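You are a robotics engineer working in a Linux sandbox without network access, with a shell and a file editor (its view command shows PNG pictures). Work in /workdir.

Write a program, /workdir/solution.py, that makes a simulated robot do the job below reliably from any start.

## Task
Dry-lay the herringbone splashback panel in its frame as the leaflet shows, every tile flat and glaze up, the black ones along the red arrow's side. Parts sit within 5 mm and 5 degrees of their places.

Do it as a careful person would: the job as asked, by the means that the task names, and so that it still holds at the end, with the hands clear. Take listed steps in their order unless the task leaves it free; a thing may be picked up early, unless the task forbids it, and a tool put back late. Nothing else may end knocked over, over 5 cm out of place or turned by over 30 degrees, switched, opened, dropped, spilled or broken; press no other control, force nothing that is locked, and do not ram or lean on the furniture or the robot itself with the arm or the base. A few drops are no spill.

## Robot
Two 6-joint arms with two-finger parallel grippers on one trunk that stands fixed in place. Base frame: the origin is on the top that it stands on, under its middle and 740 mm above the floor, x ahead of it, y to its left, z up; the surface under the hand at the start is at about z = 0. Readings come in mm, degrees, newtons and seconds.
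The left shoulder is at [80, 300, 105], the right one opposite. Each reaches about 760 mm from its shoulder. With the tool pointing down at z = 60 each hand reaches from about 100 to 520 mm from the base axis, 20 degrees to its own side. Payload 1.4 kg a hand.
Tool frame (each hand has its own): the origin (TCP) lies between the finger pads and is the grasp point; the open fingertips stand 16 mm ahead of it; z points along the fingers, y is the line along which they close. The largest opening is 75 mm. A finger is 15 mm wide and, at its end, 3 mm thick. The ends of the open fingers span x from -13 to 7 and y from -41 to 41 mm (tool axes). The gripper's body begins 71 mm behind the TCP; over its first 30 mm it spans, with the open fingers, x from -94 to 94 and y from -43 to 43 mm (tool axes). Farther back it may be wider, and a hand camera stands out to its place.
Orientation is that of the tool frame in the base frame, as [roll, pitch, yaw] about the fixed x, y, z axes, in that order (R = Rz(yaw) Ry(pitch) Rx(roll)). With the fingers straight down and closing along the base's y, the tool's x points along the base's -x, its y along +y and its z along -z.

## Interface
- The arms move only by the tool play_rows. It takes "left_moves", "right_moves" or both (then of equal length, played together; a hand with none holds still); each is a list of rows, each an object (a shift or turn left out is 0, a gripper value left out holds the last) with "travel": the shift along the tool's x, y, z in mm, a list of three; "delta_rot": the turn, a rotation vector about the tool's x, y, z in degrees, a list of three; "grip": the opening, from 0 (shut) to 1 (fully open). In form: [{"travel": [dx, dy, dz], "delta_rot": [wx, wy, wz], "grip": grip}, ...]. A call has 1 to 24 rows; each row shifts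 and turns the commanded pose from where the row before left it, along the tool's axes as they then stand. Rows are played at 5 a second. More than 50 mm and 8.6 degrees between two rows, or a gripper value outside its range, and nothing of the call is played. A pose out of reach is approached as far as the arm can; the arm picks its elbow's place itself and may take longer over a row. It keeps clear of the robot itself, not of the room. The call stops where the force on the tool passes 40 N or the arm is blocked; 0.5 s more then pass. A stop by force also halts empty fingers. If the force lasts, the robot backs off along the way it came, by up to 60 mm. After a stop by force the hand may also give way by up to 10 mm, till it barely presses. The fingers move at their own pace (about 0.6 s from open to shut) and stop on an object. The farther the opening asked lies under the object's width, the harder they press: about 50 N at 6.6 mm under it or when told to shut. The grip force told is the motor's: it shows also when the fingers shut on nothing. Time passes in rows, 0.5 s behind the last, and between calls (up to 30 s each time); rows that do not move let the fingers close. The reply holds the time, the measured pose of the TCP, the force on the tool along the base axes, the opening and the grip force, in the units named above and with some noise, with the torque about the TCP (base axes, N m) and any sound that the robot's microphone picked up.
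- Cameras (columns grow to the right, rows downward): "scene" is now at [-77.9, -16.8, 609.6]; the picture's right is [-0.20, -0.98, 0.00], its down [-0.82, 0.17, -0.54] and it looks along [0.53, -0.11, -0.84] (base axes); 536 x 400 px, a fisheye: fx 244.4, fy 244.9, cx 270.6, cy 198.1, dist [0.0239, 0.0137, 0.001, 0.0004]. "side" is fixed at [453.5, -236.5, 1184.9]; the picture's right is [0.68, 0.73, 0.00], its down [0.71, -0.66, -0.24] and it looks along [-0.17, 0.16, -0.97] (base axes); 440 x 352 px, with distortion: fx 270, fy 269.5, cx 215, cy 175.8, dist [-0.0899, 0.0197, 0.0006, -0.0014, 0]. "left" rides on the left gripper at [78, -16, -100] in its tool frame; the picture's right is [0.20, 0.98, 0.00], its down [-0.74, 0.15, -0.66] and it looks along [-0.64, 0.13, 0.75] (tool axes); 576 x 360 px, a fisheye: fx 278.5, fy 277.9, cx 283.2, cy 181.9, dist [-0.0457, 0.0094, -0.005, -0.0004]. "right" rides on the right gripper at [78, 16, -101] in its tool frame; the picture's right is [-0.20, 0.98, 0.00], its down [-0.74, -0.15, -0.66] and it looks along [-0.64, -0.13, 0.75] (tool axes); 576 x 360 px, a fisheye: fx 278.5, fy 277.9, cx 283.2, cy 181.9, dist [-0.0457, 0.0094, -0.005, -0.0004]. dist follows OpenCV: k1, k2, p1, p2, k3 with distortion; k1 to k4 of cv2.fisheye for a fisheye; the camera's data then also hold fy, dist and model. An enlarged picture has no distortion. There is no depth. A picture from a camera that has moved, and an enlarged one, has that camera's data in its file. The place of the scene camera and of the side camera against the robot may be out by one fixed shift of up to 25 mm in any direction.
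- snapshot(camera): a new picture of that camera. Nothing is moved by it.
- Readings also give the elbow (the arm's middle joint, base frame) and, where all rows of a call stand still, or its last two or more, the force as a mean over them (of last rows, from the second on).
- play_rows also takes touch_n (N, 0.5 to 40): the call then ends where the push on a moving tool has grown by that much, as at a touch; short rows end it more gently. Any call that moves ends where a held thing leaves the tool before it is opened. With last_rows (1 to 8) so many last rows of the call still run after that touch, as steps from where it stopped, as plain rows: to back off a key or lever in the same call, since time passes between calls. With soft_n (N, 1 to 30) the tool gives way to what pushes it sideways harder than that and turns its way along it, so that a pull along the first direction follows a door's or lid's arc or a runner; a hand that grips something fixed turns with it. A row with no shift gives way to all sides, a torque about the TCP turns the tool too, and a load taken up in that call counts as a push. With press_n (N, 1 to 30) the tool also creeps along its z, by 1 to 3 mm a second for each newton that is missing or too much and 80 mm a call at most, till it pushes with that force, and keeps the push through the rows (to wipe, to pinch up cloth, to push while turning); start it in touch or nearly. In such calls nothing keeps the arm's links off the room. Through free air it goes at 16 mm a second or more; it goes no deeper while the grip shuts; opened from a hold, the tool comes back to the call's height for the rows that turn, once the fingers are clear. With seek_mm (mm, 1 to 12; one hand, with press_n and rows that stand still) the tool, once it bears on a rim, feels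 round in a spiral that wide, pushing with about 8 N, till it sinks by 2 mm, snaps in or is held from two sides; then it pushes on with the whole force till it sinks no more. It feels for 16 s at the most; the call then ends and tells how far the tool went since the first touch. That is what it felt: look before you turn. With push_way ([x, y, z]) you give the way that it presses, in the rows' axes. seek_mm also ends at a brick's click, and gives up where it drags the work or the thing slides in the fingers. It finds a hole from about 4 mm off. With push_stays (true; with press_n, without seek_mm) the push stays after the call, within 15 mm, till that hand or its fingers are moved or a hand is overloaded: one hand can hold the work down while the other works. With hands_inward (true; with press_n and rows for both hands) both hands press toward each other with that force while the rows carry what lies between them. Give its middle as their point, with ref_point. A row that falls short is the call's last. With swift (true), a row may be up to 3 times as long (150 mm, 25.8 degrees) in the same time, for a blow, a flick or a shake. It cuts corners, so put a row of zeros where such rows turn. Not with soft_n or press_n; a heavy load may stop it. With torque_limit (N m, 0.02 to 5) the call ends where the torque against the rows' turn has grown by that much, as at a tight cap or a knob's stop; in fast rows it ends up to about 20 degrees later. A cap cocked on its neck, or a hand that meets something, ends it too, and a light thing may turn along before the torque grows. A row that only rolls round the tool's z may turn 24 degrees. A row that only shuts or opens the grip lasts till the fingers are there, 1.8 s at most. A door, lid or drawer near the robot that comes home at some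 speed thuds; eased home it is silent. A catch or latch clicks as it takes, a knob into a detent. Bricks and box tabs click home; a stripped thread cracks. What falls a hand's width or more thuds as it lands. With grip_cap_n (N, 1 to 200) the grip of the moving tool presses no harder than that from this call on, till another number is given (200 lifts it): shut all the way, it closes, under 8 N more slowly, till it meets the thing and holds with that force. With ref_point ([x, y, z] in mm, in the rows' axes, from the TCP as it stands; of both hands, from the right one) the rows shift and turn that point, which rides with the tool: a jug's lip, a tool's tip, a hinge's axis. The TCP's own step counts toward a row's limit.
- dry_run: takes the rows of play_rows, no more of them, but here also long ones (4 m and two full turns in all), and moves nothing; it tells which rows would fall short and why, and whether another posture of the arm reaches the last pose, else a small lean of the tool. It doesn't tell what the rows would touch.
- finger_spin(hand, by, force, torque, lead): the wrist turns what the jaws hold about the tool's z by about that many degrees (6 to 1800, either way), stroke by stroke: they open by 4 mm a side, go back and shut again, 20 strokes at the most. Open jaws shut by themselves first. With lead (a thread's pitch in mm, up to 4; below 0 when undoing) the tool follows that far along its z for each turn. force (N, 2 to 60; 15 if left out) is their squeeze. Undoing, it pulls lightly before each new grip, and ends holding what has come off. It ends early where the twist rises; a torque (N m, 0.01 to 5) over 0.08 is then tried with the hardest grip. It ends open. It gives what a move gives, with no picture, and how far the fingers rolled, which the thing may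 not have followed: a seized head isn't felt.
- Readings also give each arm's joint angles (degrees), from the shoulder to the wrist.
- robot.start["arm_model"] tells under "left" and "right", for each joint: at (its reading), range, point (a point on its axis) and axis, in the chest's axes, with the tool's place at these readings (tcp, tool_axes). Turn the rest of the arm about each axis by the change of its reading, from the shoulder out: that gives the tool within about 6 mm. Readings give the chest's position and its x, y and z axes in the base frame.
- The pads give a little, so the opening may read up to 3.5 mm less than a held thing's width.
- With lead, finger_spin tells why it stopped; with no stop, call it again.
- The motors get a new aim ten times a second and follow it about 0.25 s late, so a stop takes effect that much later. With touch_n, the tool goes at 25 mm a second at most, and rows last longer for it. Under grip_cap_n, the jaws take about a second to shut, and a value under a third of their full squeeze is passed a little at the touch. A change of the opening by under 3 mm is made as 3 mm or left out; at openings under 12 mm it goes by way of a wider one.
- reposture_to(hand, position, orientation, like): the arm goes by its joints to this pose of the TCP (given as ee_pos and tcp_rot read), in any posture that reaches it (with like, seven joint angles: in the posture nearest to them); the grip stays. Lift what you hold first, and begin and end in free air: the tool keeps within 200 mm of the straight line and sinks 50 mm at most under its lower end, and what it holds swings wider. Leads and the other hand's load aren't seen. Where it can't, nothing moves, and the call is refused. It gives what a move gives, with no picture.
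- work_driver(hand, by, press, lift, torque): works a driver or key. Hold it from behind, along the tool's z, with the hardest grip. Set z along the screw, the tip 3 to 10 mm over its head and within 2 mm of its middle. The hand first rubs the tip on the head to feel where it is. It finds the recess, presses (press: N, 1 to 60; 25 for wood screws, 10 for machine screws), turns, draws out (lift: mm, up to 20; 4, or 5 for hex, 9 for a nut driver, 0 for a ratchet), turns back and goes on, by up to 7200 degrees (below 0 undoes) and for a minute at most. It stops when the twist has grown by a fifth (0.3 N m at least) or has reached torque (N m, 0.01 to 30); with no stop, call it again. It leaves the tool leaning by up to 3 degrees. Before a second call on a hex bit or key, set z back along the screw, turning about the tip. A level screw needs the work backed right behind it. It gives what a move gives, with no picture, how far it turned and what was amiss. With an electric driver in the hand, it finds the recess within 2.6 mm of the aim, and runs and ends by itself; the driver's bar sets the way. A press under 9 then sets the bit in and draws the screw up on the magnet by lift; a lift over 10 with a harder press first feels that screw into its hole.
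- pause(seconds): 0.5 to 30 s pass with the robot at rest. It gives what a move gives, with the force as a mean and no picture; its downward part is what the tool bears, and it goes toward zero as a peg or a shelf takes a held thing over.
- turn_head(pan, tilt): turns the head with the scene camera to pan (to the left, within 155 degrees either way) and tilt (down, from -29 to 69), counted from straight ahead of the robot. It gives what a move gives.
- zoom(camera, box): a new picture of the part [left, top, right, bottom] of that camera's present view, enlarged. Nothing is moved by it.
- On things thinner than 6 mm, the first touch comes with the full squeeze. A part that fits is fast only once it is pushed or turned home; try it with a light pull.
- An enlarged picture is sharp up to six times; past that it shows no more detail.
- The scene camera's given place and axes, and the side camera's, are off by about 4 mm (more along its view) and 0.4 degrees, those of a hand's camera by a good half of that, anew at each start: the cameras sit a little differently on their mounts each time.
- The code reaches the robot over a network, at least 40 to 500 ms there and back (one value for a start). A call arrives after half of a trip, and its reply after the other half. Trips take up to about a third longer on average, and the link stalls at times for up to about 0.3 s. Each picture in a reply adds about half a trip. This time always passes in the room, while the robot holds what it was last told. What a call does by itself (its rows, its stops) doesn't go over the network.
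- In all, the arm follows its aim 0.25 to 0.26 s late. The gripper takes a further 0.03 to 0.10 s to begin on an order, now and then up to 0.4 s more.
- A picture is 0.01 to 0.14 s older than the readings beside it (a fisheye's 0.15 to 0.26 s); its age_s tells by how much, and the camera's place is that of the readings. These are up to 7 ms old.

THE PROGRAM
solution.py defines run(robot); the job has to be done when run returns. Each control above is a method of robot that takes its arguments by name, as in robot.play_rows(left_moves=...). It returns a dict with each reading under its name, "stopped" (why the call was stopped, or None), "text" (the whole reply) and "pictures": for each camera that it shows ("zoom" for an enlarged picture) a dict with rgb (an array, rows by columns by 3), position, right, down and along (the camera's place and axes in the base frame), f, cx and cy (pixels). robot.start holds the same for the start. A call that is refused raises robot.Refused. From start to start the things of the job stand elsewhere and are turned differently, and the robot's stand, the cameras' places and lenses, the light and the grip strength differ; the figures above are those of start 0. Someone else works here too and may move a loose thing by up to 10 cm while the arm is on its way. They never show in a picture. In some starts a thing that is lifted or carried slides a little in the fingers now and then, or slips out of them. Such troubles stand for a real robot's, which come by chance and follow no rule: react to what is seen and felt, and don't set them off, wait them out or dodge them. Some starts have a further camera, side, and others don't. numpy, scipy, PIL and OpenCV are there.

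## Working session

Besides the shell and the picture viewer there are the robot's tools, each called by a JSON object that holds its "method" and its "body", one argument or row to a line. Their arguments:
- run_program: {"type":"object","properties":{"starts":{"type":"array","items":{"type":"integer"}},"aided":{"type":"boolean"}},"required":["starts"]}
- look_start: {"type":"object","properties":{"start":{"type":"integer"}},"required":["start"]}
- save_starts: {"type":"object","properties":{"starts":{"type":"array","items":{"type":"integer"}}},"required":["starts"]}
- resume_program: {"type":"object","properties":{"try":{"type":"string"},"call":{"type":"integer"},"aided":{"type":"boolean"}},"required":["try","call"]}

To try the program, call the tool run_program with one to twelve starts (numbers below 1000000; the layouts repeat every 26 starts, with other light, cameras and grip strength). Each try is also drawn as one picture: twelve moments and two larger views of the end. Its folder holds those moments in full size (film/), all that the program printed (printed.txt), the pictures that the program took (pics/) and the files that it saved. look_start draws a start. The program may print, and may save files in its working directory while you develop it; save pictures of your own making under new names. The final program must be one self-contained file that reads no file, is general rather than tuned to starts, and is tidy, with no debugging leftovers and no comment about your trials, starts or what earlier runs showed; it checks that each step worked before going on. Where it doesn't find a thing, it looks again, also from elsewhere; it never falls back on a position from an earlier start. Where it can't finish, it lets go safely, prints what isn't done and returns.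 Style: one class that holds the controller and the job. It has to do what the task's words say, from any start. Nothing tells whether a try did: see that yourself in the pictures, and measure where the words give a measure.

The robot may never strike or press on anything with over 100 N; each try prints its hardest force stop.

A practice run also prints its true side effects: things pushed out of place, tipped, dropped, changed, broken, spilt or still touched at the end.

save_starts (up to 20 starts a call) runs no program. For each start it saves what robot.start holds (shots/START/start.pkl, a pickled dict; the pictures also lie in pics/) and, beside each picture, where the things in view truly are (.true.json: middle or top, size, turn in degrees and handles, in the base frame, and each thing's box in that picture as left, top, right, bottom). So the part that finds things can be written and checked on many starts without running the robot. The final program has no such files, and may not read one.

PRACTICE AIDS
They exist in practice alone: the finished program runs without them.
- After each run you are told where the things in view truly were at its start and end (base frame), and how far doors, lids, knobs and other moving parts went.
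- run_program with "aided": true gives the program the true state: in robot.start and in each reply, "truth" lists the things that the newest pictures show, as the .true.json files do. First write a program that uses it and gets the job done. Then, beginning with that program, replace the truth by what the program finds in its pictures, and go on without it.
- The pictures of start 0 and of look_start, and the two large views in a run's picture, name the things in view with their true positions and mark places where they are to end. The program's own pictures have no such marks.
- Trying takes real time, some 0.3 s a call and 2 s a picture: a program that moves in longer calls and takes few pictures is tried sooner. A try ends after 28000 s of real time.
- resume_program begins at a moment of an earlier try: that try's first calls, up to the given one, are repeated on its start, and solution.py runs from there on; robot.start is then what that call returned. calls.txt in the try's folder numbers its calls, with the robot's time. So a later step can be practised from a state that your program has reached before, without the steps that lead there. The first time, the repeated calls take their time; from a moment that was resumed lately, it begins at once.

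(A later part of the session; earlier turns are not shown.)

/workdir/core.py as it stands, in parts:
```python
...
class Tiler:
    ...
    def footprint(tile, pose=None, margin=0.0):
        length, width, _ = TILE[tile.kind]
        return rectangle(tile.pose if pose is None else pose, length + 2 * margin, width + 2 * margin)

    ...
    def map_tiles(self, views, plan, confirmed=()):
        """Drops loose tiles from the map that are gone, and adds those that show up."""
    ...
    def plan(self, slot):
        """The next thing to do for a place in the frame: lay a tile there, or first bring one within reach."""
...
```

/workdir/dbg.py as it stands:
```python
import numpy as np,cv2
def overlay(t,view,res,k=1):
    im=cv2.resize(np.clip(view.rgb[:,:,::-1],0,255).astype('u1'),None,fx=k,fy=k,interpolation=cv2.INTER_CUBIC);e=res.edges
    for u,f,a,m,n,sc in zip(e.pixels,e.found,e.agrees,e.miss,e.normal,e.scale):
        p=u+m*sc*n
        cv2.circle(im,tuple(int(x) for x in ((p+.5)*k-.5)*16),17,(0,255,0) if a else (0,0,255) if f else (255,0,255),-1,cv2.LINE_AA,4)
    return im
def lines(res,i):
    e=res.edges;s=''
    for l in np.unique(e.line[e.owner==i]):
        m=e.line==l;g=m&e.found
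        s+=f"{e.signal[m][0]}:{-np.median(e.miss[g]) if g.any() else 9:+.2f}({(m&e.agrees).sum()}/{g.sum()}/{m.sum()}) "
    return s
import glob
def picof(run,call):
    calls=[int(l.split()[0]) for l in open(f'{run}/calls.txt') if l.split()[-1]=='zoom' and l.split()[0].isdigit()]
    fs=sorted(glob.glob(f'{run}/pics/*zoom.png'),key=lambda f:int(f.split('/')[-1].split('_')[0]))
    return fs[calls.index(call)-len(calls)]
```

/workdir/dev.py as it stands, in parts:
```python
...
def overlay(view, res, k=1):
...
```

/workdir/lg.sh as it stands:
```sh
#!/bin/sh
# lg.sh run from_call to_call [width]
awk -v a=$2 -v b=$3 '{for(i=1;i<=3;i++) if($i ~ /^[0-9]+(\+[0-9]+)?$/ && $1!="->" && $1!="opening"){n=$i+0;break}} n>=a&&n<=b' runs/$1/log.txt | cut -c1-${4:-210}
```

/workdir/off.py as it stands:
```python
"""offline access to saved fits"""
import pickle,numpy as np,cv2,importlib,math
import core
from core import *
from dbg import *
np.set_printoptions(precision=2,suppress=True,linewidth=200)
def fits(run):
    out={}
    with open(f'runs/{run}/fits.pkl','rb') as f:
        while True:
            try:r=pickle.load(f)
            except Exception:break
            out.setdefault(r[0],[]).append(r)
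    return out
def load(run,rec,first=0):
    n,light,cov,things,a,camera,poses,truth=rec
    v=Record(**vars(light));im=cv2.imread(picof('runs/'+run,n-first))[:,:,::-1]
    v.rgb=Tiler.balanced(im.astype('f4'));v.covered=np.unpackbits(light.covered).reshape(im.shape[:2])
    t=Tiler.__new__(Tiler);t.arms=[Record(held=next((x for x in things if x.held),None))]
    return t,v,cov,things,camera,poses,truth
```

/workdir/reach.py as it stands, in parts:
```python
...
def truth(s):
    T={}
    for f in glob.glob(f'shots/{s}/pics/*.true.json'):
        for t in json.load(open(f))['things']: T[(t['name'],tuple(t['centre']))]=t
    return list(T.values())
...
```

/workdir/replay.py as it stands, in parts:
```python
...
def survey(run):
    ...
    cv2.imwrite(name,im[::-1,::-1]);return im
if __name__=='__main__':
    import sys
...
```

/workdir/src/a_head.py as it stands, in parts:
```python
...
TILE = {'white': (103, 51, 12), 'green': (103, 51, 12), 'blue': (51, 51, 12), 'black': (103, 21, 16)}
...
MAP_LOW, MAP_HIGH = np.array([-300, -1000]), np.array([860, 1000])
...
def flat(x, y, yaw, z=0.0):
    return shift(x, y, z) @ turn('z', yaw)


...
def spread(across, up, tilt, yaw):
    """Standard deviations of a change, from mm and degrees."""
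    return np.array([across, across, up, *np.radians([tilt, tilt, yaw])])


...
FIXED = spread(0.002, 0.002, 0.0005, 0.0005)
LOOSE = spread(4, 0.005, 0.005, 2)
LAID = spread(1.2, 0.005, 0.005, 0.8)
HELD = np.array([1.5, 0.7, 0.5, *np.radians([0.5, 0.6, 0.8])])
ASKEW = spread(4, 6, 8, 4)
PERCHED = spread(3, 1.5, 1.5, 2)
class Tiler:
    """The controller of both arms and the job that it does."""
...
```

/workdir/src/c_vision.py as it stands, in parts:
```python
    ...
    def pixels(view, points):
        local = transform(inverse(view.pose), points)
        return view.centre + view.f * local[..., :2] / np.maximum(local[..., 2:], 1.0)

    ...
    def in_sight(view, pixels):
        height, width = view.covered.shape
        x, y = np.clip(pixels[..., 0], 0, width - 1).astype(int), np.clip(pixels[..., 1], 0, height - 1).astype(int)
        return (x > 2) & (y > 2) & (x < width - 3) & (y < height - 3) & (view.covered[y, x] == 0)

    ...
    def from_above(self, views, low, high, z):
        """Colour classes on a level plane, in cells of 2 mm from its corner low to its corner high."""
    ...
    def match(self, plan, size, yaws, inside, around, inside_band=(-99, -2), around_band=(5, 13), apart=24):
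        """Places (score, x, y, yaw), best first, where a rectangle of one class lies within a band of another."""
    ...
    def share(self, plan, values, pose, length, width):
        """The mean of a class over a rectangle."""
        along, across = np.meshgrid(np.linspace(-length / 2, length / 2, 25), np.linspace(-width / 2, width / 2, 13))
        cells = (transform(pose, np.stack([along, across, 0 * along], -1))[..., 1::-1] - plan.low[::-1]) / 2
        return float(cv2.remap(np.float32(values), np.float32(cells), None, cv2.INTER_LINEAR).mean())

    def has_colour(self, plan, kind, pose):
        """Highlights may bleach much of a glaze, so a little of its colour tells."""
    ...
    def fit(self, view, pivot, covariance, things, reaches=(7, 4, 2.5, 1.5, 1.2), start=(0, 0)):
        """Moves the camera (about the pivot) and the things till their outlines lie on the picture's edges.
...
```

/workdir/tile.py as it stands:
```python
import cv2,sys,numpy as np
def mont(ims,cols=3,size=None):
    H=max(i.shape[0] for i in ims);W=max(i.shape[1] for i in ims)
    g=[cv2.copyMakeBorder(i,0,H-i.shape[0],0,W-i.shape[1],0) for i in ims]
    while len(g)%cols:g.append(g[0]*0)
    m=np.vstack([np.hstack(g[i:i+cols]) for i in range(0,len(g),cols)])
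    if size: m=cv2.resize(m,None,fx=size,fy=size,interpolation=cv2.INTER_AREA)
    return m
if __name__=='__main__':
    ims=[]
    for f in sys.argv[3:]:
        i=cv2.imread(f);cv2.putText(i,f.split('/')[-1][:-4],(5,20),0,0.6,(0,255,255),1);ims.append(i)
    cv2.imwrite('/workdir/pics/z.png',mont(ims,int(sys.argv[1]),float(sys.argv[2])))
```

View /workdir/pics/z.png

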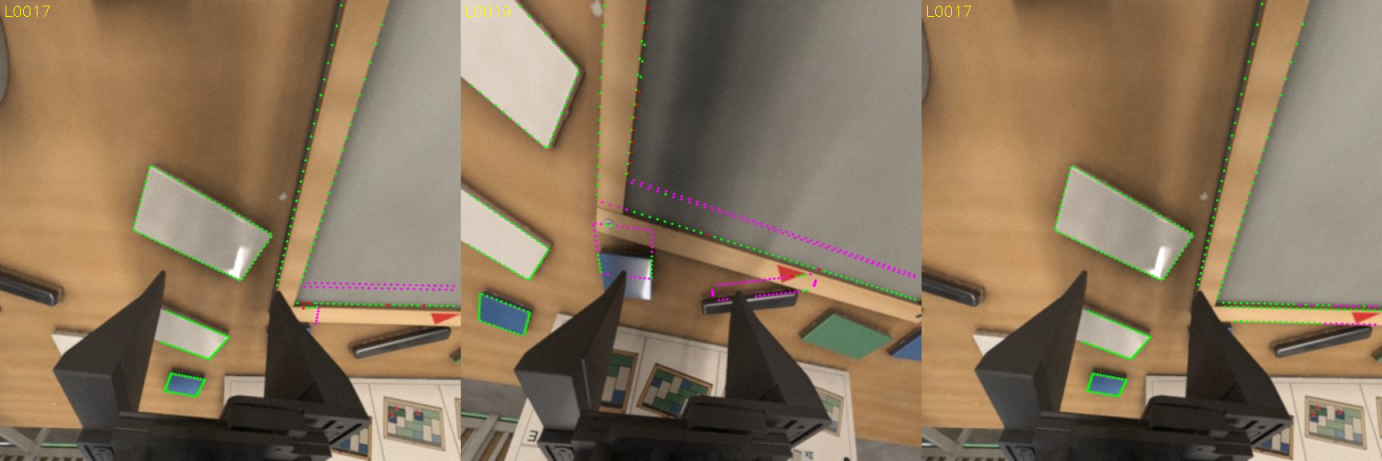

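```bash
cd /workdir && ./lg.sh 026_start20 430 463 190; echo; grep -n TROUBLE runs/026_start23/log.txt | head -4;  ./lg.sh 026_start23 56 190 170 | grep -v settle | head -60
```

```text
search 432 green
-> frame (310.0,154.6,-0.0|0.2) 15 blu(584.8,-206.2,0.0|37.5) blu(453.7,-98.3,-0.0|12.7) whi(498.7,15.8,0.0|101.0) whi(305.2,-281.6,0.0|1.0) whi(240.5,-191.8,0.0|-2.3) gre(180.9,375.7,0.0|26
pick 432 left green(180.9,375.7,0.0|26.1) (180.9,375.7,0.0|26.1) 0
  look 435 l tr=1 d[0.5 -0.3 1.4|-0.1 -0.1 0.0] sd[0.4 0.4 0.6] n=241/273 foc=1.00 (180.7,375.7,0.0|26.0) moved[-0.2 -0.0 -0.0|-0.0 -0.0 -0.1]
   !! 436 None [('left hand out of reach, ', "row 1 (row 1: the arm would meet the robot's body; short by 5.0 mm and 0.0 degrees)")]
   !! 437 None [('left hand out of reach, ', "row 1 (row 1: the arm would meet the robot's body; short by 4.0 mm and 0.0 degrees)")]
   !! 438 None [('left hand out of reach, ', "row 2 (row 2: the arm would meet the robot's body; short by 4.0 mm and 0.0 degrees)")]
  settle 436+2 ok=0 miss[-1.2 0.3 -26.2|-0.2 0.9 -0.0] lead[0. 0. 0.]
   !! 439 None [('left hand out of reach, ', "row 1 (row 1: the arm would meet the robot's body; short by 4.0 mm and 0.0 degrees)")]
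  settle 438+6 ok=0 miss[-0.4 -0.2 -35.6|0.1 -0.1 0.1] lead[-1.   0.5 -5. ]
  look 445 l tr=1 d[0.1 -0.2 -0.1|0.1 -0.1 -0.1] sd[0.3 0.3 0.5] n=220/247 foc=1.00 (180.8,375.8,0.0|26.0) moved[0.1 0.1 0.0|-0.0 -0.0 -0.0]
   !! 446 None [('left hand out of reach, ', "row 2 (row 2: the arm would meet the robot's body; short by 4.0 mm and 0.0 degrees)")]
   !! 447 None [('left hand out of reach, ', "row 2 (row 2: the arm would meet the robot's body; short by 3.0 mm and 0.0 degrees)")]
  settle 445+2 ok=0 miss[-1.1 -0.4 -35.1|-0.2 0.1 -0.1] lead[0. 0. 0.]
TROUBLE 447 the fingers did not get down beside the green tile
=== 447 t=512 green tile (column 2, row 4)
pick 449 left green(180.8,375.8,0.0|26.0) (180.8,375.8,0.0|26.0) 0
  look 451 l tr=1 d[0.3 -0.2 0.1|0.0 0.0 -0.0] sd[0.3 0.3 0.5] n=235/264 foc=1.00 (180.6,375.7,0.0|26.0) moved[-0.2 -0.1 0.0|-0.0 -0.0 0.1]
   !! 452 None [('left hand out of reach, ', "row 2 (row 2: the arm would meet the robot's body; short by 9.0 mm and 0.0 degrees)")]
   !! 453 None [('left hand out of reach, ', "row 2 (row 2: the arm would meet the robot's body; short by 4.0 mm and 0.0 degrees)")]
   !! 454 None [('left hand out of reach, ', "row 3 (row 3: the arm would meet the robot's body; short by 3.0 mm and 0.0 degrees)")]
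  settle 452+2 ok=0 miss[-1.7 -0.6 -22.8|-0.2 0.1 -0.1] lead[0. 0. 0.]
   !! 455 None [('left hand out of reach, ', "row 1 (row 1: the arm would meet the robot's body; short by 4.0 mm and 0.0 degrees)")]
  settle 454+6 ok=0 miss[-1.7 -0.5 -33.6|-0.1 0.0 -0.1] lead[-5. -2. -5.]
  look 461 l tr=1 d[-0.2 0.2 0.0|0.2 -0.0 0.0] sd[0.3 0.3 0.4] n=222/249 foc=1.00 (180.8,375.8,0.0|26.0) moved[0.2 0.1 0.0|0.0 -0.0 -0.1]
   !! 462 None [('left hand out of reach, ', "row 2 (row 2: the arm would meet the robot's body; short by 4.0 mm and 0.0 degrees)")]
   !! 463 None [('left hand out of reach, ', "row 1 (row 1: the arm would meet the robot's body; short by 4.0 mm and 0.0 degrees)")]
  settle 461+2 ok=0 miss[-1.2 -0.6 -34.2|-0.3 0.1 -0.2] lead[0. 0. 0.]
TROUBLE 463 the fingers did not get down beside the green tile
=== 463 t=527 green tile (column 2, row 4)

74:TROUBLE 116 the black tile is not where it was
94:TROUBLE 125 no black tile is within reach
145:TROUBLE 250 the black tile does not go into its place
195:TROUBLE 370 the black tile does not go into its place
    look 60 r tr=1 d[-4.4 -0.2 -5.4|-1.6 -3.1 1.0] sd[0.4 0.3 0.6] n=278/302
    look 62 r tr=1 d[0.8 1.2 2.2|-0.1 -0.3 -0.0] sd[0.4 0.3 0.5] n=368/383
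  look 64 r tr=1 d[1.8 -0.3 4.3|0.4 -0.3 0.2] sd[2.2 2.1 0.9] n=144/153 foc=0.84 (330.1,-214.8,-0.0|-29.9) moved[-0.4 1.3 -0.0|0.0 0.0 -1.7] est-true [-7.9 -0.8 -0. ] -0.
  look 68 r tr=1 d[0.2 -0.5 0.6|-0.2 -0.2 -0.2] sd[1.8 1.7 0.8] n=109/110 foc=0.98 (329.8,-214.8,-0.0|-28.8) moved[-0.3 -0.0 -0.0|0.0 0.0 1.0] est-true [-8.2 -0.8 -0. ] 0
  look 72 r tr=1 d[0.1 0.1 0.0|-0.0 -0.1 0.0] sd[1.5 1.5 0.8] n=107/109 foc=0.96 (329.6,-215.0,-0.0|-28.9) moved[-0.2 -0.2 -0.0|0.0 0.0 -0.1] est-true [-8.4 -1.  -0. ] 0.
  opening 0.0 -> 20.5 
  look 75 r tr=1 d[0.0 0.0 0.0|0.0 -0.0 0.0] sd[1.5 1.5 0.8] n=90/90 foc=1.00 (329.4,-214.7,12.8|-28.8 t0.5) moved[0.0 -0.1 0.1|0.0 -0.0 0.1] est-true [-8.5 -1.6 -0.2] 0.
put_down 77 right (276.0,-16.0,0.0|-30.0)
  look 79 r tr=1 d[0.6 -3.6 -0.3|-0.1 0.0 -0.2] sd[0.9 0.4 0.6] n=295/296 foc=1.00 (275.7,-19.9,39.8|-30.1 t0.3) moved[0.5 -3.8 -0.2|-0.1 -0.0 -0.4] est-true [-8.2 -2.9 -
  opening 35.0 -> 35.5 
  look 84 r tr=1 d[-0.1 -0.3 0.3|-0.0 -0.1 -0.0] sd[0.9 0.3 0.5] n=294/296 foc=0.98 (275.7,-16.3,-0.0|-29.4) moved[-0.0 -0.3 -0.0|0.0 0.0 0.4] est-true [-8.3 -2.3 -0. ] -
=== 86 t=113 black tile (column 3, row 1)
pick 86 left black(275.7,-16.3,-0.0|-29.4) (275.7,-16.3,-0.0|-29.4) 0
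  look 91 l tr=1 d[-0.1 0.0 -2.2|1.1 -0.4 -0.1] sd[0.5 0.4 0.5] n=288/293 foc=0.96 (277.0,-15.7,-0.0|-29.5) moved[1.2 0.6 -0.0|0.0 0.0 -0.1] est-true [-7.  -1.7 -0. ] -0.
  look 95 l tr=1 d[1.0 0.5 1.3|-0.3 0.2 0.3] sd[1.1 0.5 0.6] n=231/244 foc=0.95 (276.6,-16.5,-0.0|-28.4) moved[-0.4 -0.9 -0.0|0.0 0.0 1.1] est-true [-7.4 -2.5 -0. ] 0.6
  opening 0.0 -> 20.5 
  look 99 l tr=1 d[-0.8 -0.4 -0.5|0.3 -0.0 0.0] sd[0.8 0.5 0.6] n=222/229 foc=1.00 (276.0,-15.5,9.4|-28.8 t0.9) moved[-0.1 -0.5 -0.3|0.3 -0.0 -0.5] est-true [-9.  -3.6  0
lay 101 left black tile (column 3, row 1) (416.8,247.0,9.4|-90.1)
  look 103 l tr=1 d[-0.5 -1.0 0.5|-0.4 -0.1 -0.1] sd[0.5 0.8 1.2] n=168/180 foc=1.00 (411.6,244.8,39.6|-89.8 t1.2) moved[-0.3 0.0 0.5|-0.4 -0.1 0.2] est-true [-7.3 -2.  -
  look 108 l tr=1 d[-0.2 1.1 -0.3|-0.5 0.1 -0.3] sd[0.5 1.  1.1] n=154/170 foc=0.97 (416.8,247.3,11.1|-90.6) moved[-0.2 0.5 -0.4|-0.2 0.1 -0.5] est-true [-7.2 -0.7 -1.9] 
  opening 30.0 -> 30.5 
  inspect 111 left black(417.3,247.3,9.4|-90.4)
    look 112 l tr=1 d[0.0 -0.0 -0.2|0.1 -0.1 0.1] sd[0.4 1.2 1. ] n=195/201 foc=0.98 (416.6,250.9,9.4|-90.4) moved[-0.6 3.5 -0.0|0.0 0.0 -0.0] est-true [-8.4  0.9  0.4] -
  -> 1
=== 114 t=150 black tile (column 3, row 1)
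correct 114 black tile (column 3, row 1)
  nudge 114 black(416.6,250.9,9.4|-90.4) (416.6,247.0,9.4|-90.4)
    drag 114 left black(416.6,250.9,9.4|-90.4) (-0.0,-0.0,32.0|82.6) [ 3.8 -0.   0. ] True
      look 116 l tr=1 d[1.7 -0.4 0.0|0.2 -0.1 -0.3] sd[0.5 1.1 0.2] n=226/233 foc=0.00 (416.6,250.9,9.4|-90.4) moved[0.0 0.0 0.0|0.0 0.0 0.0] est-true [-8.4  0.9  0.4] -0
TROUBLE 116 the black tile is not where it was
=== 116 t=153 black tile (column 3, row 1)
find_lost 116 left
  look 118 l tr=1 d[0.4 -0.6 0.5|0.2 -0.1 0.1] sd[0.4 0.6 0.2] n=240/272
  sup fra0.86 whi0.75 bla0.96
  fallen_in 118 namespace(rg black(416.6,250.9,9.4|-90.4)
  -> None
  look 120 l tr=1 d[0.1 0.4 0.2|0.0 0.1 0.1] sd[0.4 0.5 0.2] n=235/266
  sup fra0.85 whi0.50 bla1.00
  fallen_in 120 namespace(rg black(416.6,250.9,9.4|-90.4)
  -> None
  look 122 l tr=1 d[-0.7 -0.3 0.6|0.1 0.2 0.1] sd[0.6 0.8 0.2] n=185/235
  sup fra0.81 whi0.00 bla0.71
  fallen_in 122 namespace(rg black(416.6,250.9,9.4|-90.4)
  -> (386.9,251.6,24.3|91.7 t47.1)
  inspect 122 left black(386.9,251.6,24.3|91.7 t47.1)
    look 123 l tr=1 d[-0.1 0.1 -0.0|-0.0 -0.0 -0.0] sd[0.5 0.7 0.2] n=228/288 foc=0.86 (386.7,250.1,24.5|94.9 t47.1) moved[-0.2 -1.5 0.2|1.6 -0.1 1.5] est-true [-32.5  -0
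    look 125 l tr=1 d[0.7 -0.1 -0.7|0.2 -0.5 0.2] sd[0.7 1.  0.4] n=176/233 foc=0.00 (386.7,250.1,24.5|94.9 t47.1) moved[0.0 0.0 0.0|0.0 0.0 0.0] est-true [-32.5  -0.1  1
  -> 1
-> bla(415.5,351.8,9.4|-89.6) bla(386.7,250.1,24.5|94.9 t47.1)
TROUBLE 125 no black tile is within reach
=== 125 t=162 black tile (column 3, row 1)
survey 125
-> frame (312.6,247.3,-0.0|-0.1) 11 blu(470.9,-4.5,0.0|41.3) whi(348.8,-99.0,0.0|171.2) blu(598.0,-17.5,0.0|79.0) whi(351.5,31.8,0.0|-3.3) whi(150.3,-79.3,0.0|-3.5) whi(1
search 134 black
  look 137 l tr=0 d[0.0 0.0 0.0|0.0 0.0 0.0] sd[3.3 2.7 1.9] n=0/0
  sup fra0.00
-> frame (312.6,247.3,-0.0|-0.1) 12 blu(470.9,-4.5,0.0|41.3) whi(348.8,-99.0,0.0|171.2) blu(598.0,-17.5,0.0|79.0) whi(351.5,31.8,0.0|-3.3) whi(150.3,-79.3,0.0|-3.5) whi(1
pick 137 left black(224.7,726.1,0.0|3.9) (224.7,726.1,0.0|-176.1) 0
  look 139 l tr=1 d[0.1 -0.2 -2.4|-0.2 -0.4 -0.2] sd[2.3 2.2 1.2] n=60/61 foc=0.98 (225.4,725.8,0.0|-175.2) moved[0.7 -0.3 0.0|-0.0 0.0 0.9] est-true [-7.6 -1.2  0. ] 0.8
  look 143 l tr=1 d[0.1 0.3 -0.2|-0.0 0.0 0.1] sd[2.1 2.1 1.1] n=54/56 foc=0.96 (225.2,724.9,0.0|-175.7) moved[-0.2 -0.9 0.0|0.0 -0.0 -0.5] est-true [-7.8 -2.1  0. ] 0.3
```

```bash
cd /workdir && python3 tile.py 3 0.9 runs/026_start23/L0108.jpg runs/026_start23/L0112.jpg runs/026_start23/L0116.jpg runs/026_start23/L0118.jpg runs/026_start22/L0073.jpg runs/026_start20/L0445.jpg
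```

```text
(no output)
```

View /workdir/pics/z.png

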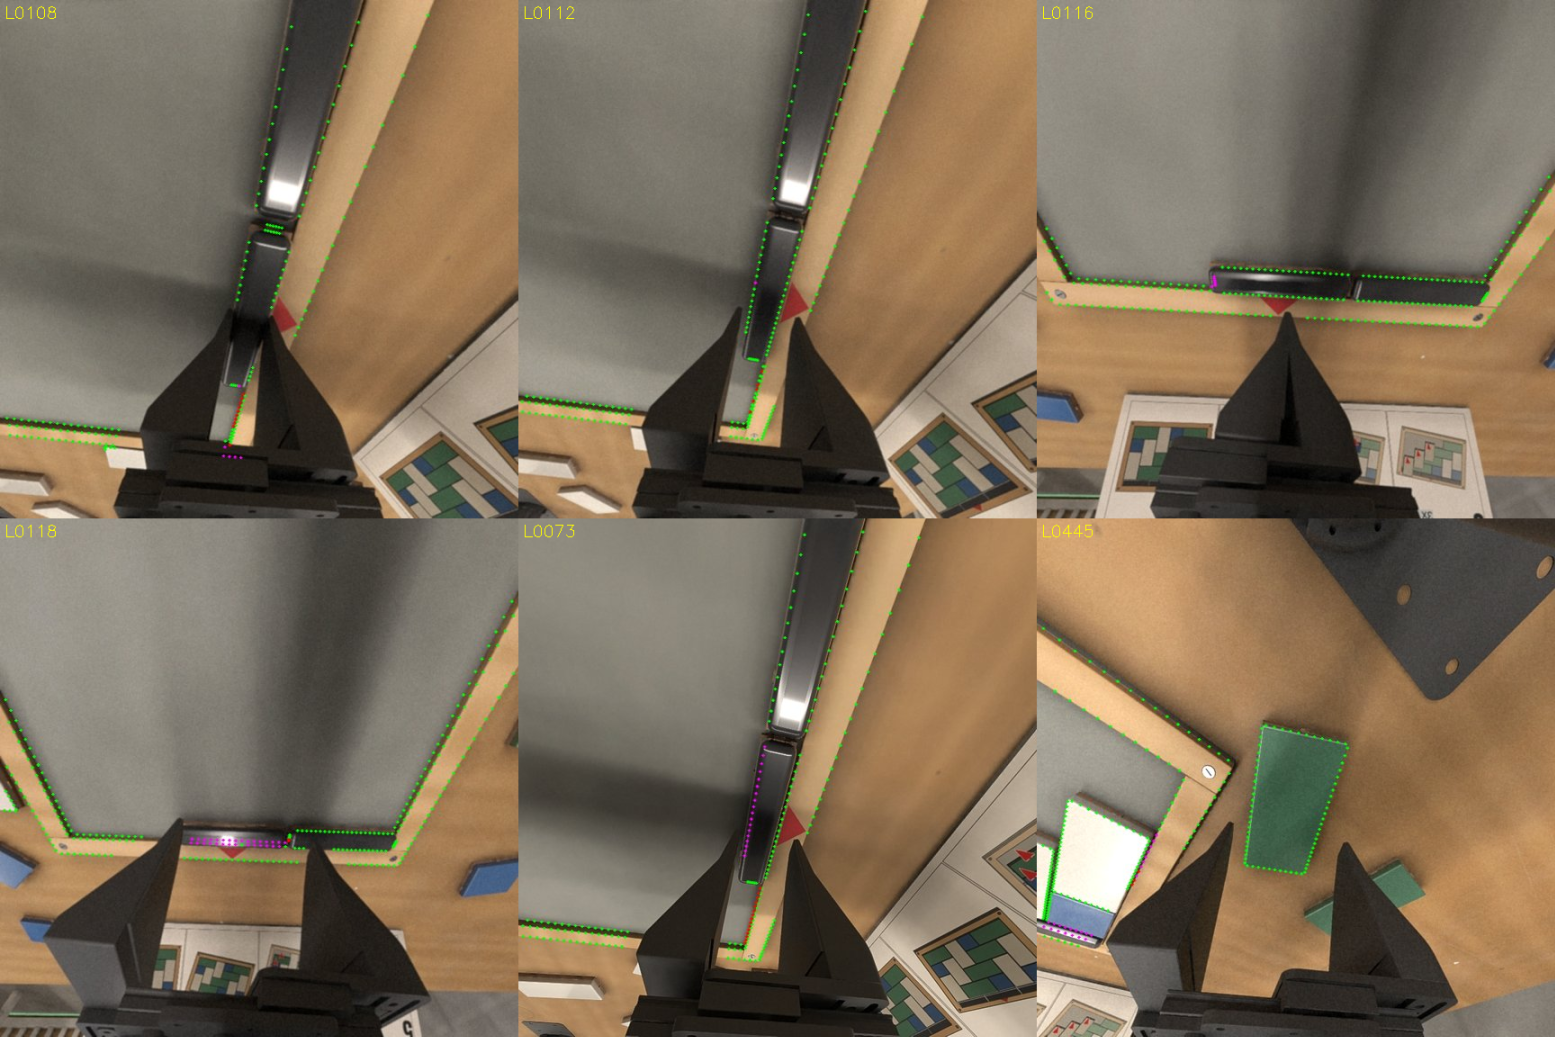

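```bash
cd /workdir && for s in 12 16 25 3; do echo "## $s"; n=$(grep -m1 'no .* tile is within' runs/026_start$s/log.txt | awk '{print $2}'); ./lg.sh 026_start$s $((n-45)) $((n+1)) 150 | grep -v 'settle\|opening' | tail -24; done
```

```text
## 12
  sup fra0.00 blu0.00 blu1.00
  look 102 r tr=1 d[0.8 -0.7 -1.8|0.9 -0.6 0.0] sd[0.5 0.6 0.9] n=202/202
  sup fra1.00 blu1.00 whi1.00
  calibrate 103 left
    look 109 l tr=1 d[-5.9 -15.7 -1.8|-2.9 -2.4 5.8] sd[1.2 0.7 0.4] n=302/305
    look 111 l tr=1 d[-0.9 -1.3 -0.9|-0.2 -0.3 0.5] sd[1.6 0.9 0.5] n=207/231
  look 113 l tr=0 d[0.0 0.0 0.0|0.0 0.0 0.0] sd[6.8 6.7 2.4] n=0/0
  sup fra0.00
  look 116 r tr=1 d[-0.2 0.1 -1.9|-0.4 -0.1 0.1] sd[2.  1.9 1.2] n=89/89
  sup fra0.00 whi0.00 whi1.00 whi1.00
  look 118 r tr=0 d[0.0 0.0 0.0|0.0 0.0 0.0] sd[2.6 2.5 1.6] n=0/0
  sup fra0.00
  look 120 r tr=1 d[1.6 0.1 -2.5|0.3 0.9 -0.3] sd[2.1 2.3 1.6] n=61/62
  sup fra0.00 whi1.00 whi0.98
  look 122 r tr=1 d[-1.6 -0.4 -1.0|0.5 -1.0 0.1] sd[1.9 2.  1.1] n=132/132
  sup fra0.00 whi1.00 whi1.00
   !! 125 None [('left hand out of reach, ', "row 2 (row 2: the arm would meet the robot's body; short by 6.0 mm and 2.0 degrees)")]
   !! 126 None [('left hand out of reach, ', "row 1 (row 1: the arm would meet the robot's body; short by 20.0 mm and 6.0 degrees)")]
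   !! 127 None [('left hand out of reach, ', "row 1 (row 1: the arm would meet the robot's body; short by 20.0 mm and 6.0 degrees)")]
-> frame (317.7,-257.4,-0.0|0.0) 15 blu(365.0,120.4,0.0|19.9) blu(429.8,-26.0,0.0|61.9) blu(348.6,-493.0,0.0|40.3) gre(589.1,3.2,-0.0|7.0) gre(190.8,-
TROUBLE 127 no black tile is within reach
=== 127 t=173 black tile (column 5, row 1)
survey 127
-> frame (317.7,-257.4,-0.0|0.0) 15 blu(365.0,120.4,0.0|19.9) blu(429.8,-26.0,0.0|61.9) blu(348.6,-493.0,0.0|40.3) gre(589.1,3.2,-0.0|7.0) gre(190.8,-
## 16
  sup fra0.96 gre1.00
  look 118 l tr=0 d[0.0 0.0 0.0|0.0 0.0 0.0] sd[2.5 2.3 1.7] n=0/0
  sup fra0.00
  look 120 l tr=1 d[-0.7 -0.9 -1.7|-0.4 -0.6 0.1] sd[0.9 1.2 1. ] n=72/73
  sup fra0.50 gre1.00 gre1.00
  look 122 l tr=1 d[-0.1 -0.2 -0.7|0.2 -0.3 -0.1] sd[1.7 1.8 1.3] n=35/35
  sup fra0.00 gre1.00
  calibrate 123 right
    look 129 r tr=1 d[13.7 3.0 -3.7|-1.5 0.4 -1.5] sd[0.4 0.3 0.4] n=337/380
    look 131 r tr=1 d[0.7 -0.8 -0.3|-0.0 0.0 -0.1] sd[0.9 0.9 0.6] n=236/243
  look 134 l tr=1 d[0.2 0.7 -0.4|-1.0 -0.2 -0.3] sd[1.7 1.7 0.9] n=143/143
  sup fra0.00 gre1.00 gre1.00 gre1.00
   !! 136 None [('right hand out of reach,', "row 23 (row 23: the arm would meet the robot's body; short by 14.0 mm and 4.0 degrees)")]
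  look 137 r tr=1 d[-0.2 -0.9 -0.5|-0.7 0.1 0.3] sd[1.5 2.4 0.7] n=128/134
  sup fra0.88 blu0.00 whi1.00 whi1.00
  look 140 l tr=1 d[0.5 -2.7 -1.1|1.1 -1.6 -0.1] sd[0.4 0.4 0.8] n=290/290
  sup fra1.00 blu1.00 whi1.00 whi1.00 whi1.00
  look 143 r tr=0 d[0.0 0.0 0.0|0.0 0.0 0.0] sd[6.8 5.4 1.9] n=0/0
  sup fra0.00
-> frame (282.2,305.0,-0.0|-0.1) 16 blu(199.4,3.8,-0.0|17.2) whi(584.5,-32.6,0.0|78.6) whi(280.1,-190.0,0.0|122.6) whi(13.9,158.8,0.0|171.9) blu(455.3
TROUBLE 143 no black tile is within reach
=== 143 t=262 black tile (column 5, row 1)
survey 143
-> frame (282.2,305.0,-0.0|-0.1) 16 blu(199.4,3.8,-0.0|17.2) whi(584.5,-32.6,0.0|78.6) whi(280.1,-190.0,0.0|122.6) whi(13.9,158.8,0.0|171.9) blu(455.3
## 25
  inspect 596 right white(311.5,-329.7,9.4|0.1)
    look 597 r tr=1 d[0.3 -0.1 0.1|-0.2 -0.1 -0.1] sd[0.2 0.3 0.2] n=477/555 foc=1.00 (312.4,-329.9,9.3|-0.0) moved[0.9 -0.2 -0.1|-0.2 0.0 -0.2] est-t
  -> 12
=== 597 t=665 white tile (column 6, row 2)
survey 597
-> frame (322.2,-251.3,-0.0|0.1) 16 gre(100.8,160.5,0.0|12.4) blu(567.1,96.7,0.0|3.5) blu(409.9,-749.8,0.0|33.9)
search 604 white
  look 606 r tr=1 d[-0.1 -0.2 -1.3|0.6 0.1 -0.0] sd[2.  2.  1.3] n=38/38
  sup fra0.00 blu1.00
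  look 608 r tr=0 d[-0.0 -0.7 0.1|-0.0 -0.3 0.5] sd[2.1 1.5 1.5] n=18/18
  sup fra0.00
  look 610 r tr=0 d[0.0 0.0 0.0|0.0 0.0 0.0] sd[2.3 2.2 1.6] n=0/0
  sup fra0.00 blu0.00
  look 612 r tr=1 d[-0.6 -1.3 1.0|0.6 -0.4 -0.1] sd[1.  0.9 1.4] n=82/82
  sup fra1.00 whi0.00 whi0.50
  look 615 l tr=0 d[0.0 0.0 0.0|0.0 0.0 0.0] sd[4.1 4.1 2.2] n=0/0
  sup fra0.00
  look 618 r tr=1 d[0.1 -0.1 -0.7|0.8 0.0 0.0] sd[2.  1.9 1.3] n=39/39
  sup fra0.00 blu1.00
-> frame (322.2,-251.3,-0.0|0.1) 16 gre(100.8,160.5,0.0|12.4) blu(567.1,96.7,0.0|3.5) blu(409.6,-748.7,0.0|33.9)
TROUBLE 619 no white tile is within reach
=== 619 t=697 white tile (column 6, row 2)
survey 619
-> frame (322.2,-251.3,-0.0|0.1) 16 gre(100.8,160.5,0.0|12.4) blu(567.1,96.7,0.0|3.5) blu(409.6,-748.7,0.0|33.9)
## 3
  look 124 r tr=1 d[-0.9 -1.4 0.7|0.8 -0.3 0.3] sd[0.9 0.7 0.7] n=156/156 foc=1.00 (530.9,-508.3,-0.0|-74.6) moved[-0.6 -1.0 -0.0|0.0 0.0 -0.6] est-tr
  look 128 r tr=1 d[0.5 -0.0 -0.1|0.4 0.1 -0.1] sd[0.9 1.3 0.6] n=121/123 foc=0.96 (530.6,-508.6,-0.0|-74.2) moved[-0.3 -0.2 0.0|-0.0 -0.0 0.4] est-tr
  look 131 r tr=1 d[-0.0 0.3 -0.3|0.1 0.0 0.0] sd[0.9 0.7 0.7] n=101/101 foc=1.00 (529.7,-507.5,11.6|-73.9 t0.6) moved[-0.1 0.2 -0.2|0.3 0.0 0.2] est-
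lay 133 right black tile (column 3, row 1) (442.5,-251.0,9.4|89.5)
  look 136 r tr=1 d[-1.0 0.6 1.5|0.2 -0.3 -0.1] sd[0.3 0.8 0.7] n=253/255 foc=0.94 (438.3,-258.4,45.1|88.6 t0.5) moved[-0.6 -2.0 1.4|0.9 -0.3 -0.6] es
  look 143 r tr=1 d[0.0 0.2 0.5|-0.1 0.0 0.2] sd[0.4 1.3 0.7] n=136/146 foc=0.70 (442.3,-250.6,12.5|89.5 t0.4) moved[-0.1 0.6 0.4|-0.4 0.0 0.2] est-tr
  inspect 146 right black(442.5,-250.6,9.4|89.8)
    look 147 r tr=1 d[-0.1 -0.1 0.2|-0.0 -0.1 -0.2] sd[0.3 0.7 0.7] n=234/252 foc=0.65 (442.1,-250.5,9.4|89.9) moved[-0.4 0.1 -0.0|-0.0 0.0 0.1] est-t
  -> 2
=== 149 t=207 black tile (column 5, row 1)
drag 149 right black(558.1,-184.9,-0.0|86.9) (-75.1,-5.8,18.5|10.4) [37.6 13.7  0. ] False
  look 151 r tr=1 d[-0.6 0.5 -0.3|0.3 0.3 0.1] sd[0.4 1.2 0.5] n=276/313 foc=0.00 (558.1,-184.9,-0.0|86.9) moved[0.0 0.0 0.0|0.0 0.0 0.0] est-true [18
=== 164 t=228 black tile (column 5, row 1)
find_lost 166 right
  look 168 r tr=1 d[-0.1 1.9 0.6|-0.3 -0.1 0.3] sd[0.3 1.  0.8] n=268/319
  sup fra0.50 blu1.00 gre0.94 blu0.00 bla1.00 bla0.00
-> bla(442.6,-250.5,9.4|89.1) bla(559.0,-151.7,-0.0|79.5)
TROUBLE 168 no black tile is within reach
=== 168 t=232 black tile (column 5, row 1)
survey 168
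-> frame (338.3,-250.1,-0.0|-0.5) 13 gre(189.2,211.5,0.0|40.9) blu(534.9,-89.7,0.0|58.5) blu(624.5,77.4,0.0|70.3) gre(400.2,-20.6,-0.0|2.5) gre(388.2,
```

```bash
cd /workdir && cat > t17.py <<'EOF'
"""why tiles are missed"""
from replay import *
import sys,off
def why(t,views,plan,m,offset):
    kind=[k for k in TILE if k in m['name']][0]
    pose=flat(*(np.array(m['centre'][:2])+offset),m['yaw'])
    seen=t.share(plan,plan.seen,pose,*np.add(TILE[kind][:2],14))
    if seen<0.75: return None
    found=t.match(plan,TILE[kind][:2],range(0,90 if kind=='blue' else 180,10),plan.thing,plan.wood)
    near=[f for f in found if math.dist(f[1:3],pose[:2,3])<25]
    s=f'{kind}{m["centre"][:2]} seen{seen:.2f} thing{t.share(plan,plan.thing,pose,*np.subtract(TILE[kind][:2],8)):.2f}'
    if not near: return s+' no match'
    sc,x,y,yaw=near[0];pose=flat(x,y,yaw);s+=f' score{sc:.2f} col={t.has_colour(plan,kind,pose)}'+str({n[:3]:round(t.share(plan,getattr(plan,n),pose,*np.subtract(TILE[kind][:2],8)),2) for n in TILE})
    tile=Record(kind=kind,pose=pose,spread=spread(8,.005,.005,6));core=t.footprint(tile,margin=-7)
    view=max(views,key=lambda view:t.in_sight(view,t.pixels(view,core)).sum()-np.abs(t.pixels(view,pose[:3,3])/len(view.rgb)-.5).max())
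    r=t.fit(view,view.pose,np.diag(FIXED**2),[tile],(8,5,3,2))
    t.last=view,r,pose
    return s+f' sup{r.support[0]:.2f} sides{r.sides[0]} '+off.lines(r,0)
def crop(t):
    view,r,pose=t.last;im=off.overlay(t,view,r,3);u=t.pixels(view,pose[:3,3]+[0,0,10])*3
    return np.hstack([cv2.getRectSubPix(x,(300,300),tuple(map(float,u))) for x in (im,cv2.resize(np.clip(view.rgb[:,:,::-1],0,255).astype('u1'),None,fx=3,fy=3,interpolation=cv2.INTER_CUBIC))])
if __name__=='__main__':
  ims=[]
  for run in sys.argv[1:]:
    mt=Tiler.map_tiles
    def keep(self,views,plan,*a): self.views0=views;mt(self,views,plan,*a)
    Tiler.map_tiles=keep;t=survey(run);Tiler.map_tiles=mt
    tr=[m for m in truth(int(run.split('start')[1])%26) if 'tile' in m['name']]
    d=[min((x.pose[:2,3]-m['centre'][:2] for m in tr),key=np.linalg.norm) for x in t.tiles];offset=np.median(d,0)
    for m in tr:
        if not any(x.kind in m['name'] and math.dist(x.pose[:2,3]-offset,m['centre'][:2])<15 for x in t.tiles):
            t.last=None
            if (w:=why(t,t.views0,t.plan0,m,offset)):
                print(run,w)
                if t.last: ims.append(crop(t))
  ims+=[np.zeros_like(ims[0])]*(-len(ims)%2)
  cv2.imwrite('pics/z.png',np.vstack([np.hstack(ims[i:i+2]) for i in range(0,len(ims),2)]))
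EOF
python3 t17.py 026_start0 026_start3 026_start12 026_start16 026_start20 026_start22 026_start23 026_start24 026_start25 020_start1 020_start2 020_start4
```

```text
026_start12 black[526.0, -263.0] seen1.00 thing0.92 score0.83 col=False{'whi': 0.06, 'gre': 0.0, 'blu': 0.0, 'bla': 0.12} sup0.86 sides4 glaze:+0.25(6/6/6) glaze:+0.39(6/6/6) glaze:-0.73(22/22/22) glaze:-0.92(14/22/22) 
026_start16 black[433.0, 38.0] seen1.00 thing1.00 score0.96 col=False{'whi': 0.57, 'gre': 0.0, 'blu': 0.0, 'bla': 0.13} sup0.89 sides4 glaze:-1.57(3/6/6) glaze:-0.68(6/6/6) glaze:-0.18(19/21/22) glaze:-0.21(22/22/22) 
026_start16 green[328.0, 548.0] seen0.77 thing0.84 score0.77 col=True{'whi': 0.0, 'gre': 0.87, 'blu': 0.0, 'bla': 0.0} sup1.00 sides3 green:+0.05(11/11/11) top:+0.13(21/21/21) green:+0.15(19/19/19) 
026_start23 green[362.0, 589.0] seen0.78 thing0.85 score0.79 col=True{'whi': 0.0, 'gre': 0.89, 'blu': 0.0, 'bla': 0.0} sup1.00 sides3 top:-0.18(11/11/11) top:-0.09(15/15/15) green:+0.03(23/23/23) 
026_start23 green[284.0, 483.0] seen0.80 thing0.86 score0.81 col=True{'whi': 0.0, 'gre': 0.9, 'blu': 0.0, 'bla': 0.0} sup1.00 sides3 green:-0.12(11/11/11) top:-0.81(1/1/1) green:+0.14(15/15/15) top:+0.07(24/24/24) 
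026_start24 black[87.0, -150.0] seen1.00 thing0.93 score0.90 col=True{'whi': 0.08, 'gre': 0.0, 'blu': 0.0, 'bla': 0.22} sup0.57 sides3 glaze:-3.46(0/6/6) glaze:-1.58(6/6/6) glaze:-1.94(9/22/22) glaze:-1.34(17/22/22) 
026_start24 green[465.0, 726.0] seen0.84 thing0.92 score0.75 col=True{'whi': 0.0, 'gre': 0.82, 'blu': 0.0, 'bla': 0.02} sup0.91 sides3 top:-0.08(8/8/11) top:+0.40(19/19/20) green:+0.31(22/23/23) 
```

View /workdir/pics/z.png

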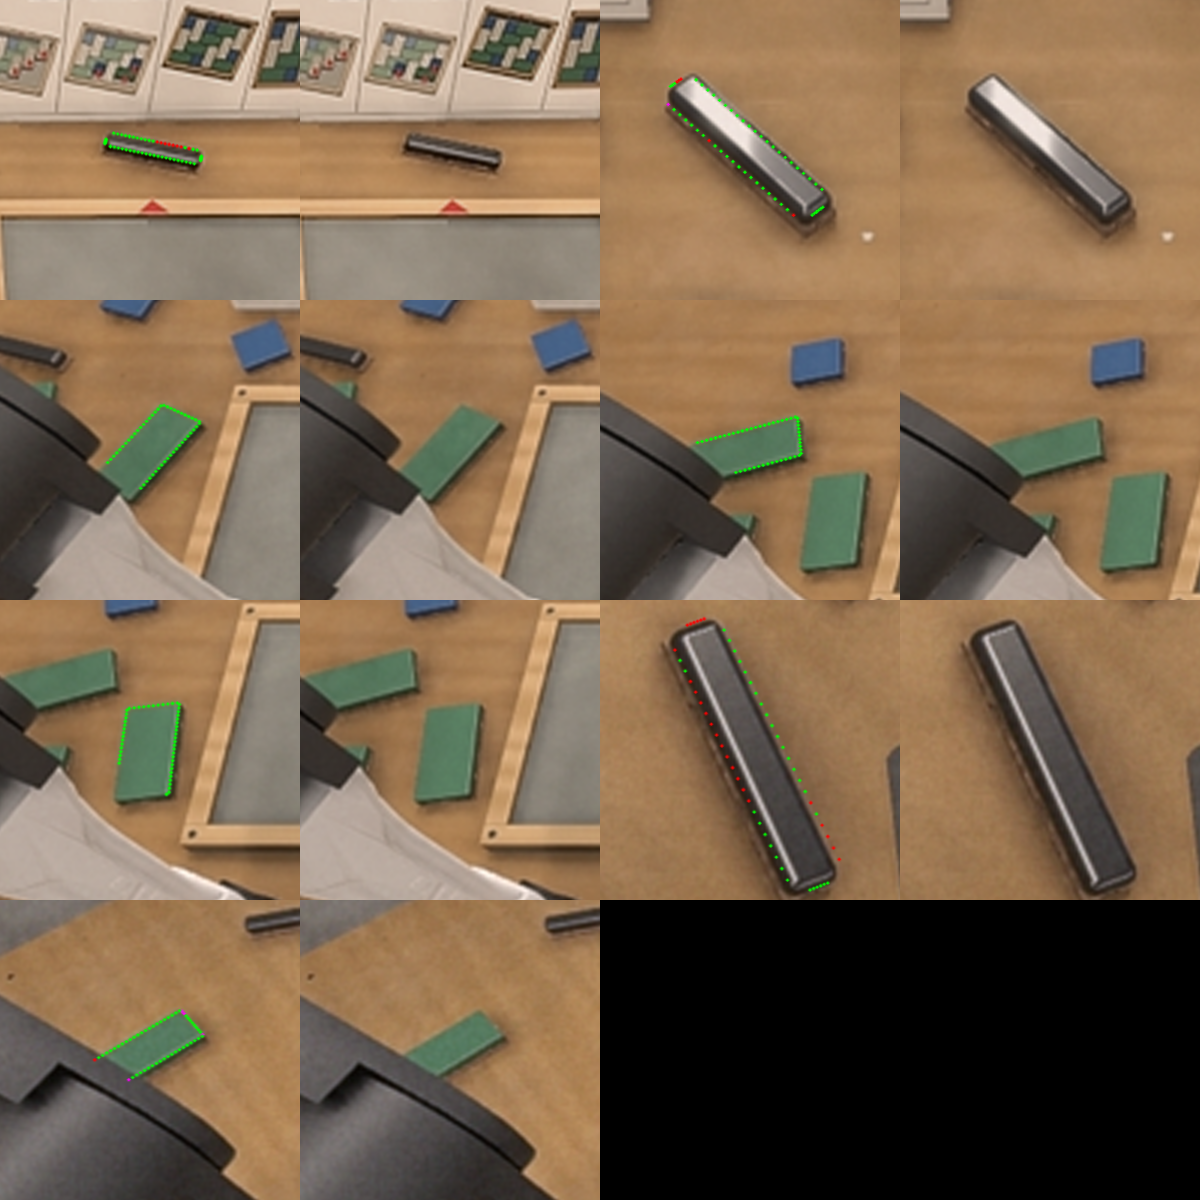

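```bash
cd /workdir && cat > t18.py <<'EOF'
"""detection on hand pictures: misses and false finds"""
from t17 import *
import off,random
from multiprocessing import Pool
def state(run,n):
    fs=sorted(glob.glob(f'runs/{run}/S*.pkl'));f=[f for f in fs if int(f[-8:-4])<=n][-1]
    st,start=pickle.load(open(f,'rb'))
    if st['frame'] is None: st,start=pickle.load(open(fs[1],'rb'))
    t=Tiler.__new__(Tiler);vars(t).update(st);t.robot=Record(start=start)
    for tile in t.tiles: tile.spread=next((s for s in (LOOSE,LAID,HELD,ASKEW,PERCHED) if s.shape==tile.spread.shape and np.allclose(s,tile.spread)),tile.spread)
    return t
def one(run):
    F=off.fits(run);out=[];ims=[];hit=0
    log=open(f'runs/{run}/log.txt').read().split('\n')
    ns=[int(l.split()[1]) for l,nx in zip(log,log[1:]) if l.split()[:1]==['look'] and 'tr=1' in l and (nx.split()[:1]==['sup'] or 'foc=' in l)]
    ns=[n for n in ns if n in F];random.seed(1);ns=sorted(random.sample(ns,min(len(ns),N)))
    for n in ns:
        _,v,cov,things,camera,poses,tr=off.load(run,F[n][0]);tr=[m for m in tr if 'tile' in m['name']]
        if any(x.held for x in things) or not tr or v.pose[2,3]<125: continue
        v.pose=camera;t=state(run,n);t.tiles=[]
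        for a in t.arms:a.held=None
        d=[min((p[:2,3]-m['centre'][:2] for m in tr),key=np.linalg.norm) for p in poses[1:]];offset=np.median(d,0)
        if np.linalg.norm(offset)>30: continue
        reach=230;low=np.clip(2*np.floor((v.pose[:2,3]+.6*v.pose[2,3]*v.pose[:2,2]-reach)/2),MAP_LOW,MAP_HIGH-2*reach)
        plan=t.from_above([v],low,low+2*reach,12);t.map_tiles([v],plan)
        for m in tr:
            if m['centre'][2]>10: continue
            if any(x.kind in m['name'] and math.dist(x.pose[:2,3]-offset,m['centre'][:2])<15 for x in t.tiles): hit+=1;continue
            k=[k for k in TILE if k in m['name']][0]
            if t.share(plan,plan.seen,flat(*(offset+m['centre'][:2]),m['yaw']),*np.add(TILE[k][:2],14))<0.88: continue
            t.last=None;w=why(t,[v],plan,m,offset);out.append(f'{run[4:]} {n} MISS {w}')
            if t.last: ims.append(crop(t,1.5))
        for x in t.tiles:
            if not any(x.kind in m['name'] and math.dist(x.pose[:2,3]-offset,m['centre'][:2])<15 for m in tr) and x.kind!='green': out.append(f'{run[4:]} {n} FALSE {x.kind} {x.pose[:2,3]}')
    return out,ims,hit
N=45
if __name__=='__main__':
    R=Pool(8).map(one,sys.argv[1:]);ims=[i for r in R for i in r[1]]
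    for r in R:
        for l in r[0]: print(l[:int(__import__('os').environ.get('W',200))])
    print('hits',sum(r[2] for r in R))
    ims=ims[:18];ims+=[np.zeros_like(ims[0])]*(-len(ims)%3)
    cv2.imwrite('pics/z.png',np.vstack([np.hstack(ims[i:i+3]) for i in range(0,len(ims),3)]))
EOF
sed -i 's/^def crop(t):/def crop(t,k=3):/; s/off.overlay(t,view,r,3);u=t.pixels(view,pose\[:3,3\]+\[0,0,10\])\*3/off.overlay(t,view,r,k);u=t.pixels(view,pose[:3,3]+[0,0,10])*k/; s/fx=3,fy=3/fx=k,fy=k/' t17.py; nproc; time W=235 python3 t18.py 026_start0 026_start3 026_start12 026_start16 026_start20 026_start25 | tail -50
```

```text
2
start12 96 MISS white[227.0, -579.0] seen0.97 thing0.99 score0.96 col=True{'whi': 0.94, 'gre': 0.0, 'blu': 0.0, 'bla': 0.0} sup0.89 sides3 white:+1.55(0/7/7) white:+0.31(11/11/11) top:+0.50(23/23/23) white:+0.74(24/24/24) 
start12 116 MISS white[109.0, -702.0] seen0.95 thing0.99 score0.93 col=True{'whi': 0.97, 'gre': 0.0, 'blu': 0.0, 'bla': 0.0} sup0.79 sides3 top:+0.11(11/11/11) white:+2.35(0/4/11) top:+0.43(24/24/24) white:+0.70(14/16/16) 
start25 658 MISS white[224.0, -755.0] seen1.00 thing1.00 score1.00 col=True{'whi': 0.99, 'gre': 0.0, 'blu': 0.0, 'bla': 0.0} sup0.31 sides2 top:-0.01(11/11/11) white:+9.00(0/0/11) white:+0.72(9/24/24) white:+0.95(2/24/24) 
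start25 662 MISS blue[407.0, -749.0] seen0.95 thing0.98 score0.96 col=False{'whi': 0.22, 'gre': 0.0, 'blu': 0.05, 'bla': 0.06} sup1.00 sides4 top:+0.21(11/11/11) blue:+0.05(11/11/11) top:+0.11(11/11/11) blue:+0.20(7/7/7) 
start25 679 MISS white[224.0, -755.0] seen1.00 thing1.00 score1.00 col=True{'whi': 1.0, 'gre': 0.0, 'blu': 0.0, 'bla': 0.0} sup0.43 sides2 top:+0.03(11/11/11) white:+2.06(0/1/11) white:+0.68(17/24/24) white:+0.88(2/24/24) 
start25 691 MISS blue[407.0, -749.0] seen0.94 thing0.98 score0.96 col=False{'whi': 0.28, 'gre': 0.0, 'blu': 0.04, 'bla': 0.06} sup1.00 sides4 top:+0.11(11/11/11) blue:+0.03(11/11/11) top:+0.11(11/11/11) blue:+0.25(7/7/7) 
start25 709 MISS white[224.0, -755.0] seen1.00 thing1.00 score1.00 col=True{'whi': 1.0, 'gre': 0.0, 'blu': 0.0, 'bla': 0.0} sup0.49 sides2 top:+0.03(11/11/11) white:+2.02(0/2/11) white:+0.68(21/24/24) white:+0.87(2/24/24) 
start25 789 MISS blue[407.0, -749.0] seen0.96 thing0.99 score0.97 col=False{'whi': 0.25, 'gre': 0.0, 'blu': 0.06, 'bla': 0.02} sup1.00 sides4 top:-0.04(11/11/11) blue:+0.02(11/11/11) top:+0.10(11/11/11) blue:+0.19(7/7/7) 
start25 925 MISS white[224.0, -755.0] seen1.00 thing1.00 score1.00 col=True{'whi': 1.0, 'gre': 0.0, 'blu': 0.0, 'bla': 0.0} sup0.67 sides3 top:+0.16(11/11/11) white:+1.67(0/7/11) white:+0.59(24/24/24) white:+0.74(12/24/24) 
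start25 944 MISS white[224.0, -755.0] seen1.00 thing1.00 score0.99 col=True{'whi': 0.99, 'gre': 0.0, 'blu': 0.0, 'bla': 0.0} sup0.83 sides3 top:+0.19(11/11/11) white:+1.65(0/9/11) white:+0.55(24/24/24) white:+0.70(23/24/24) 
hits 164
real	0m27.824s
user	0m52.618s
sys	0m1.165s
```

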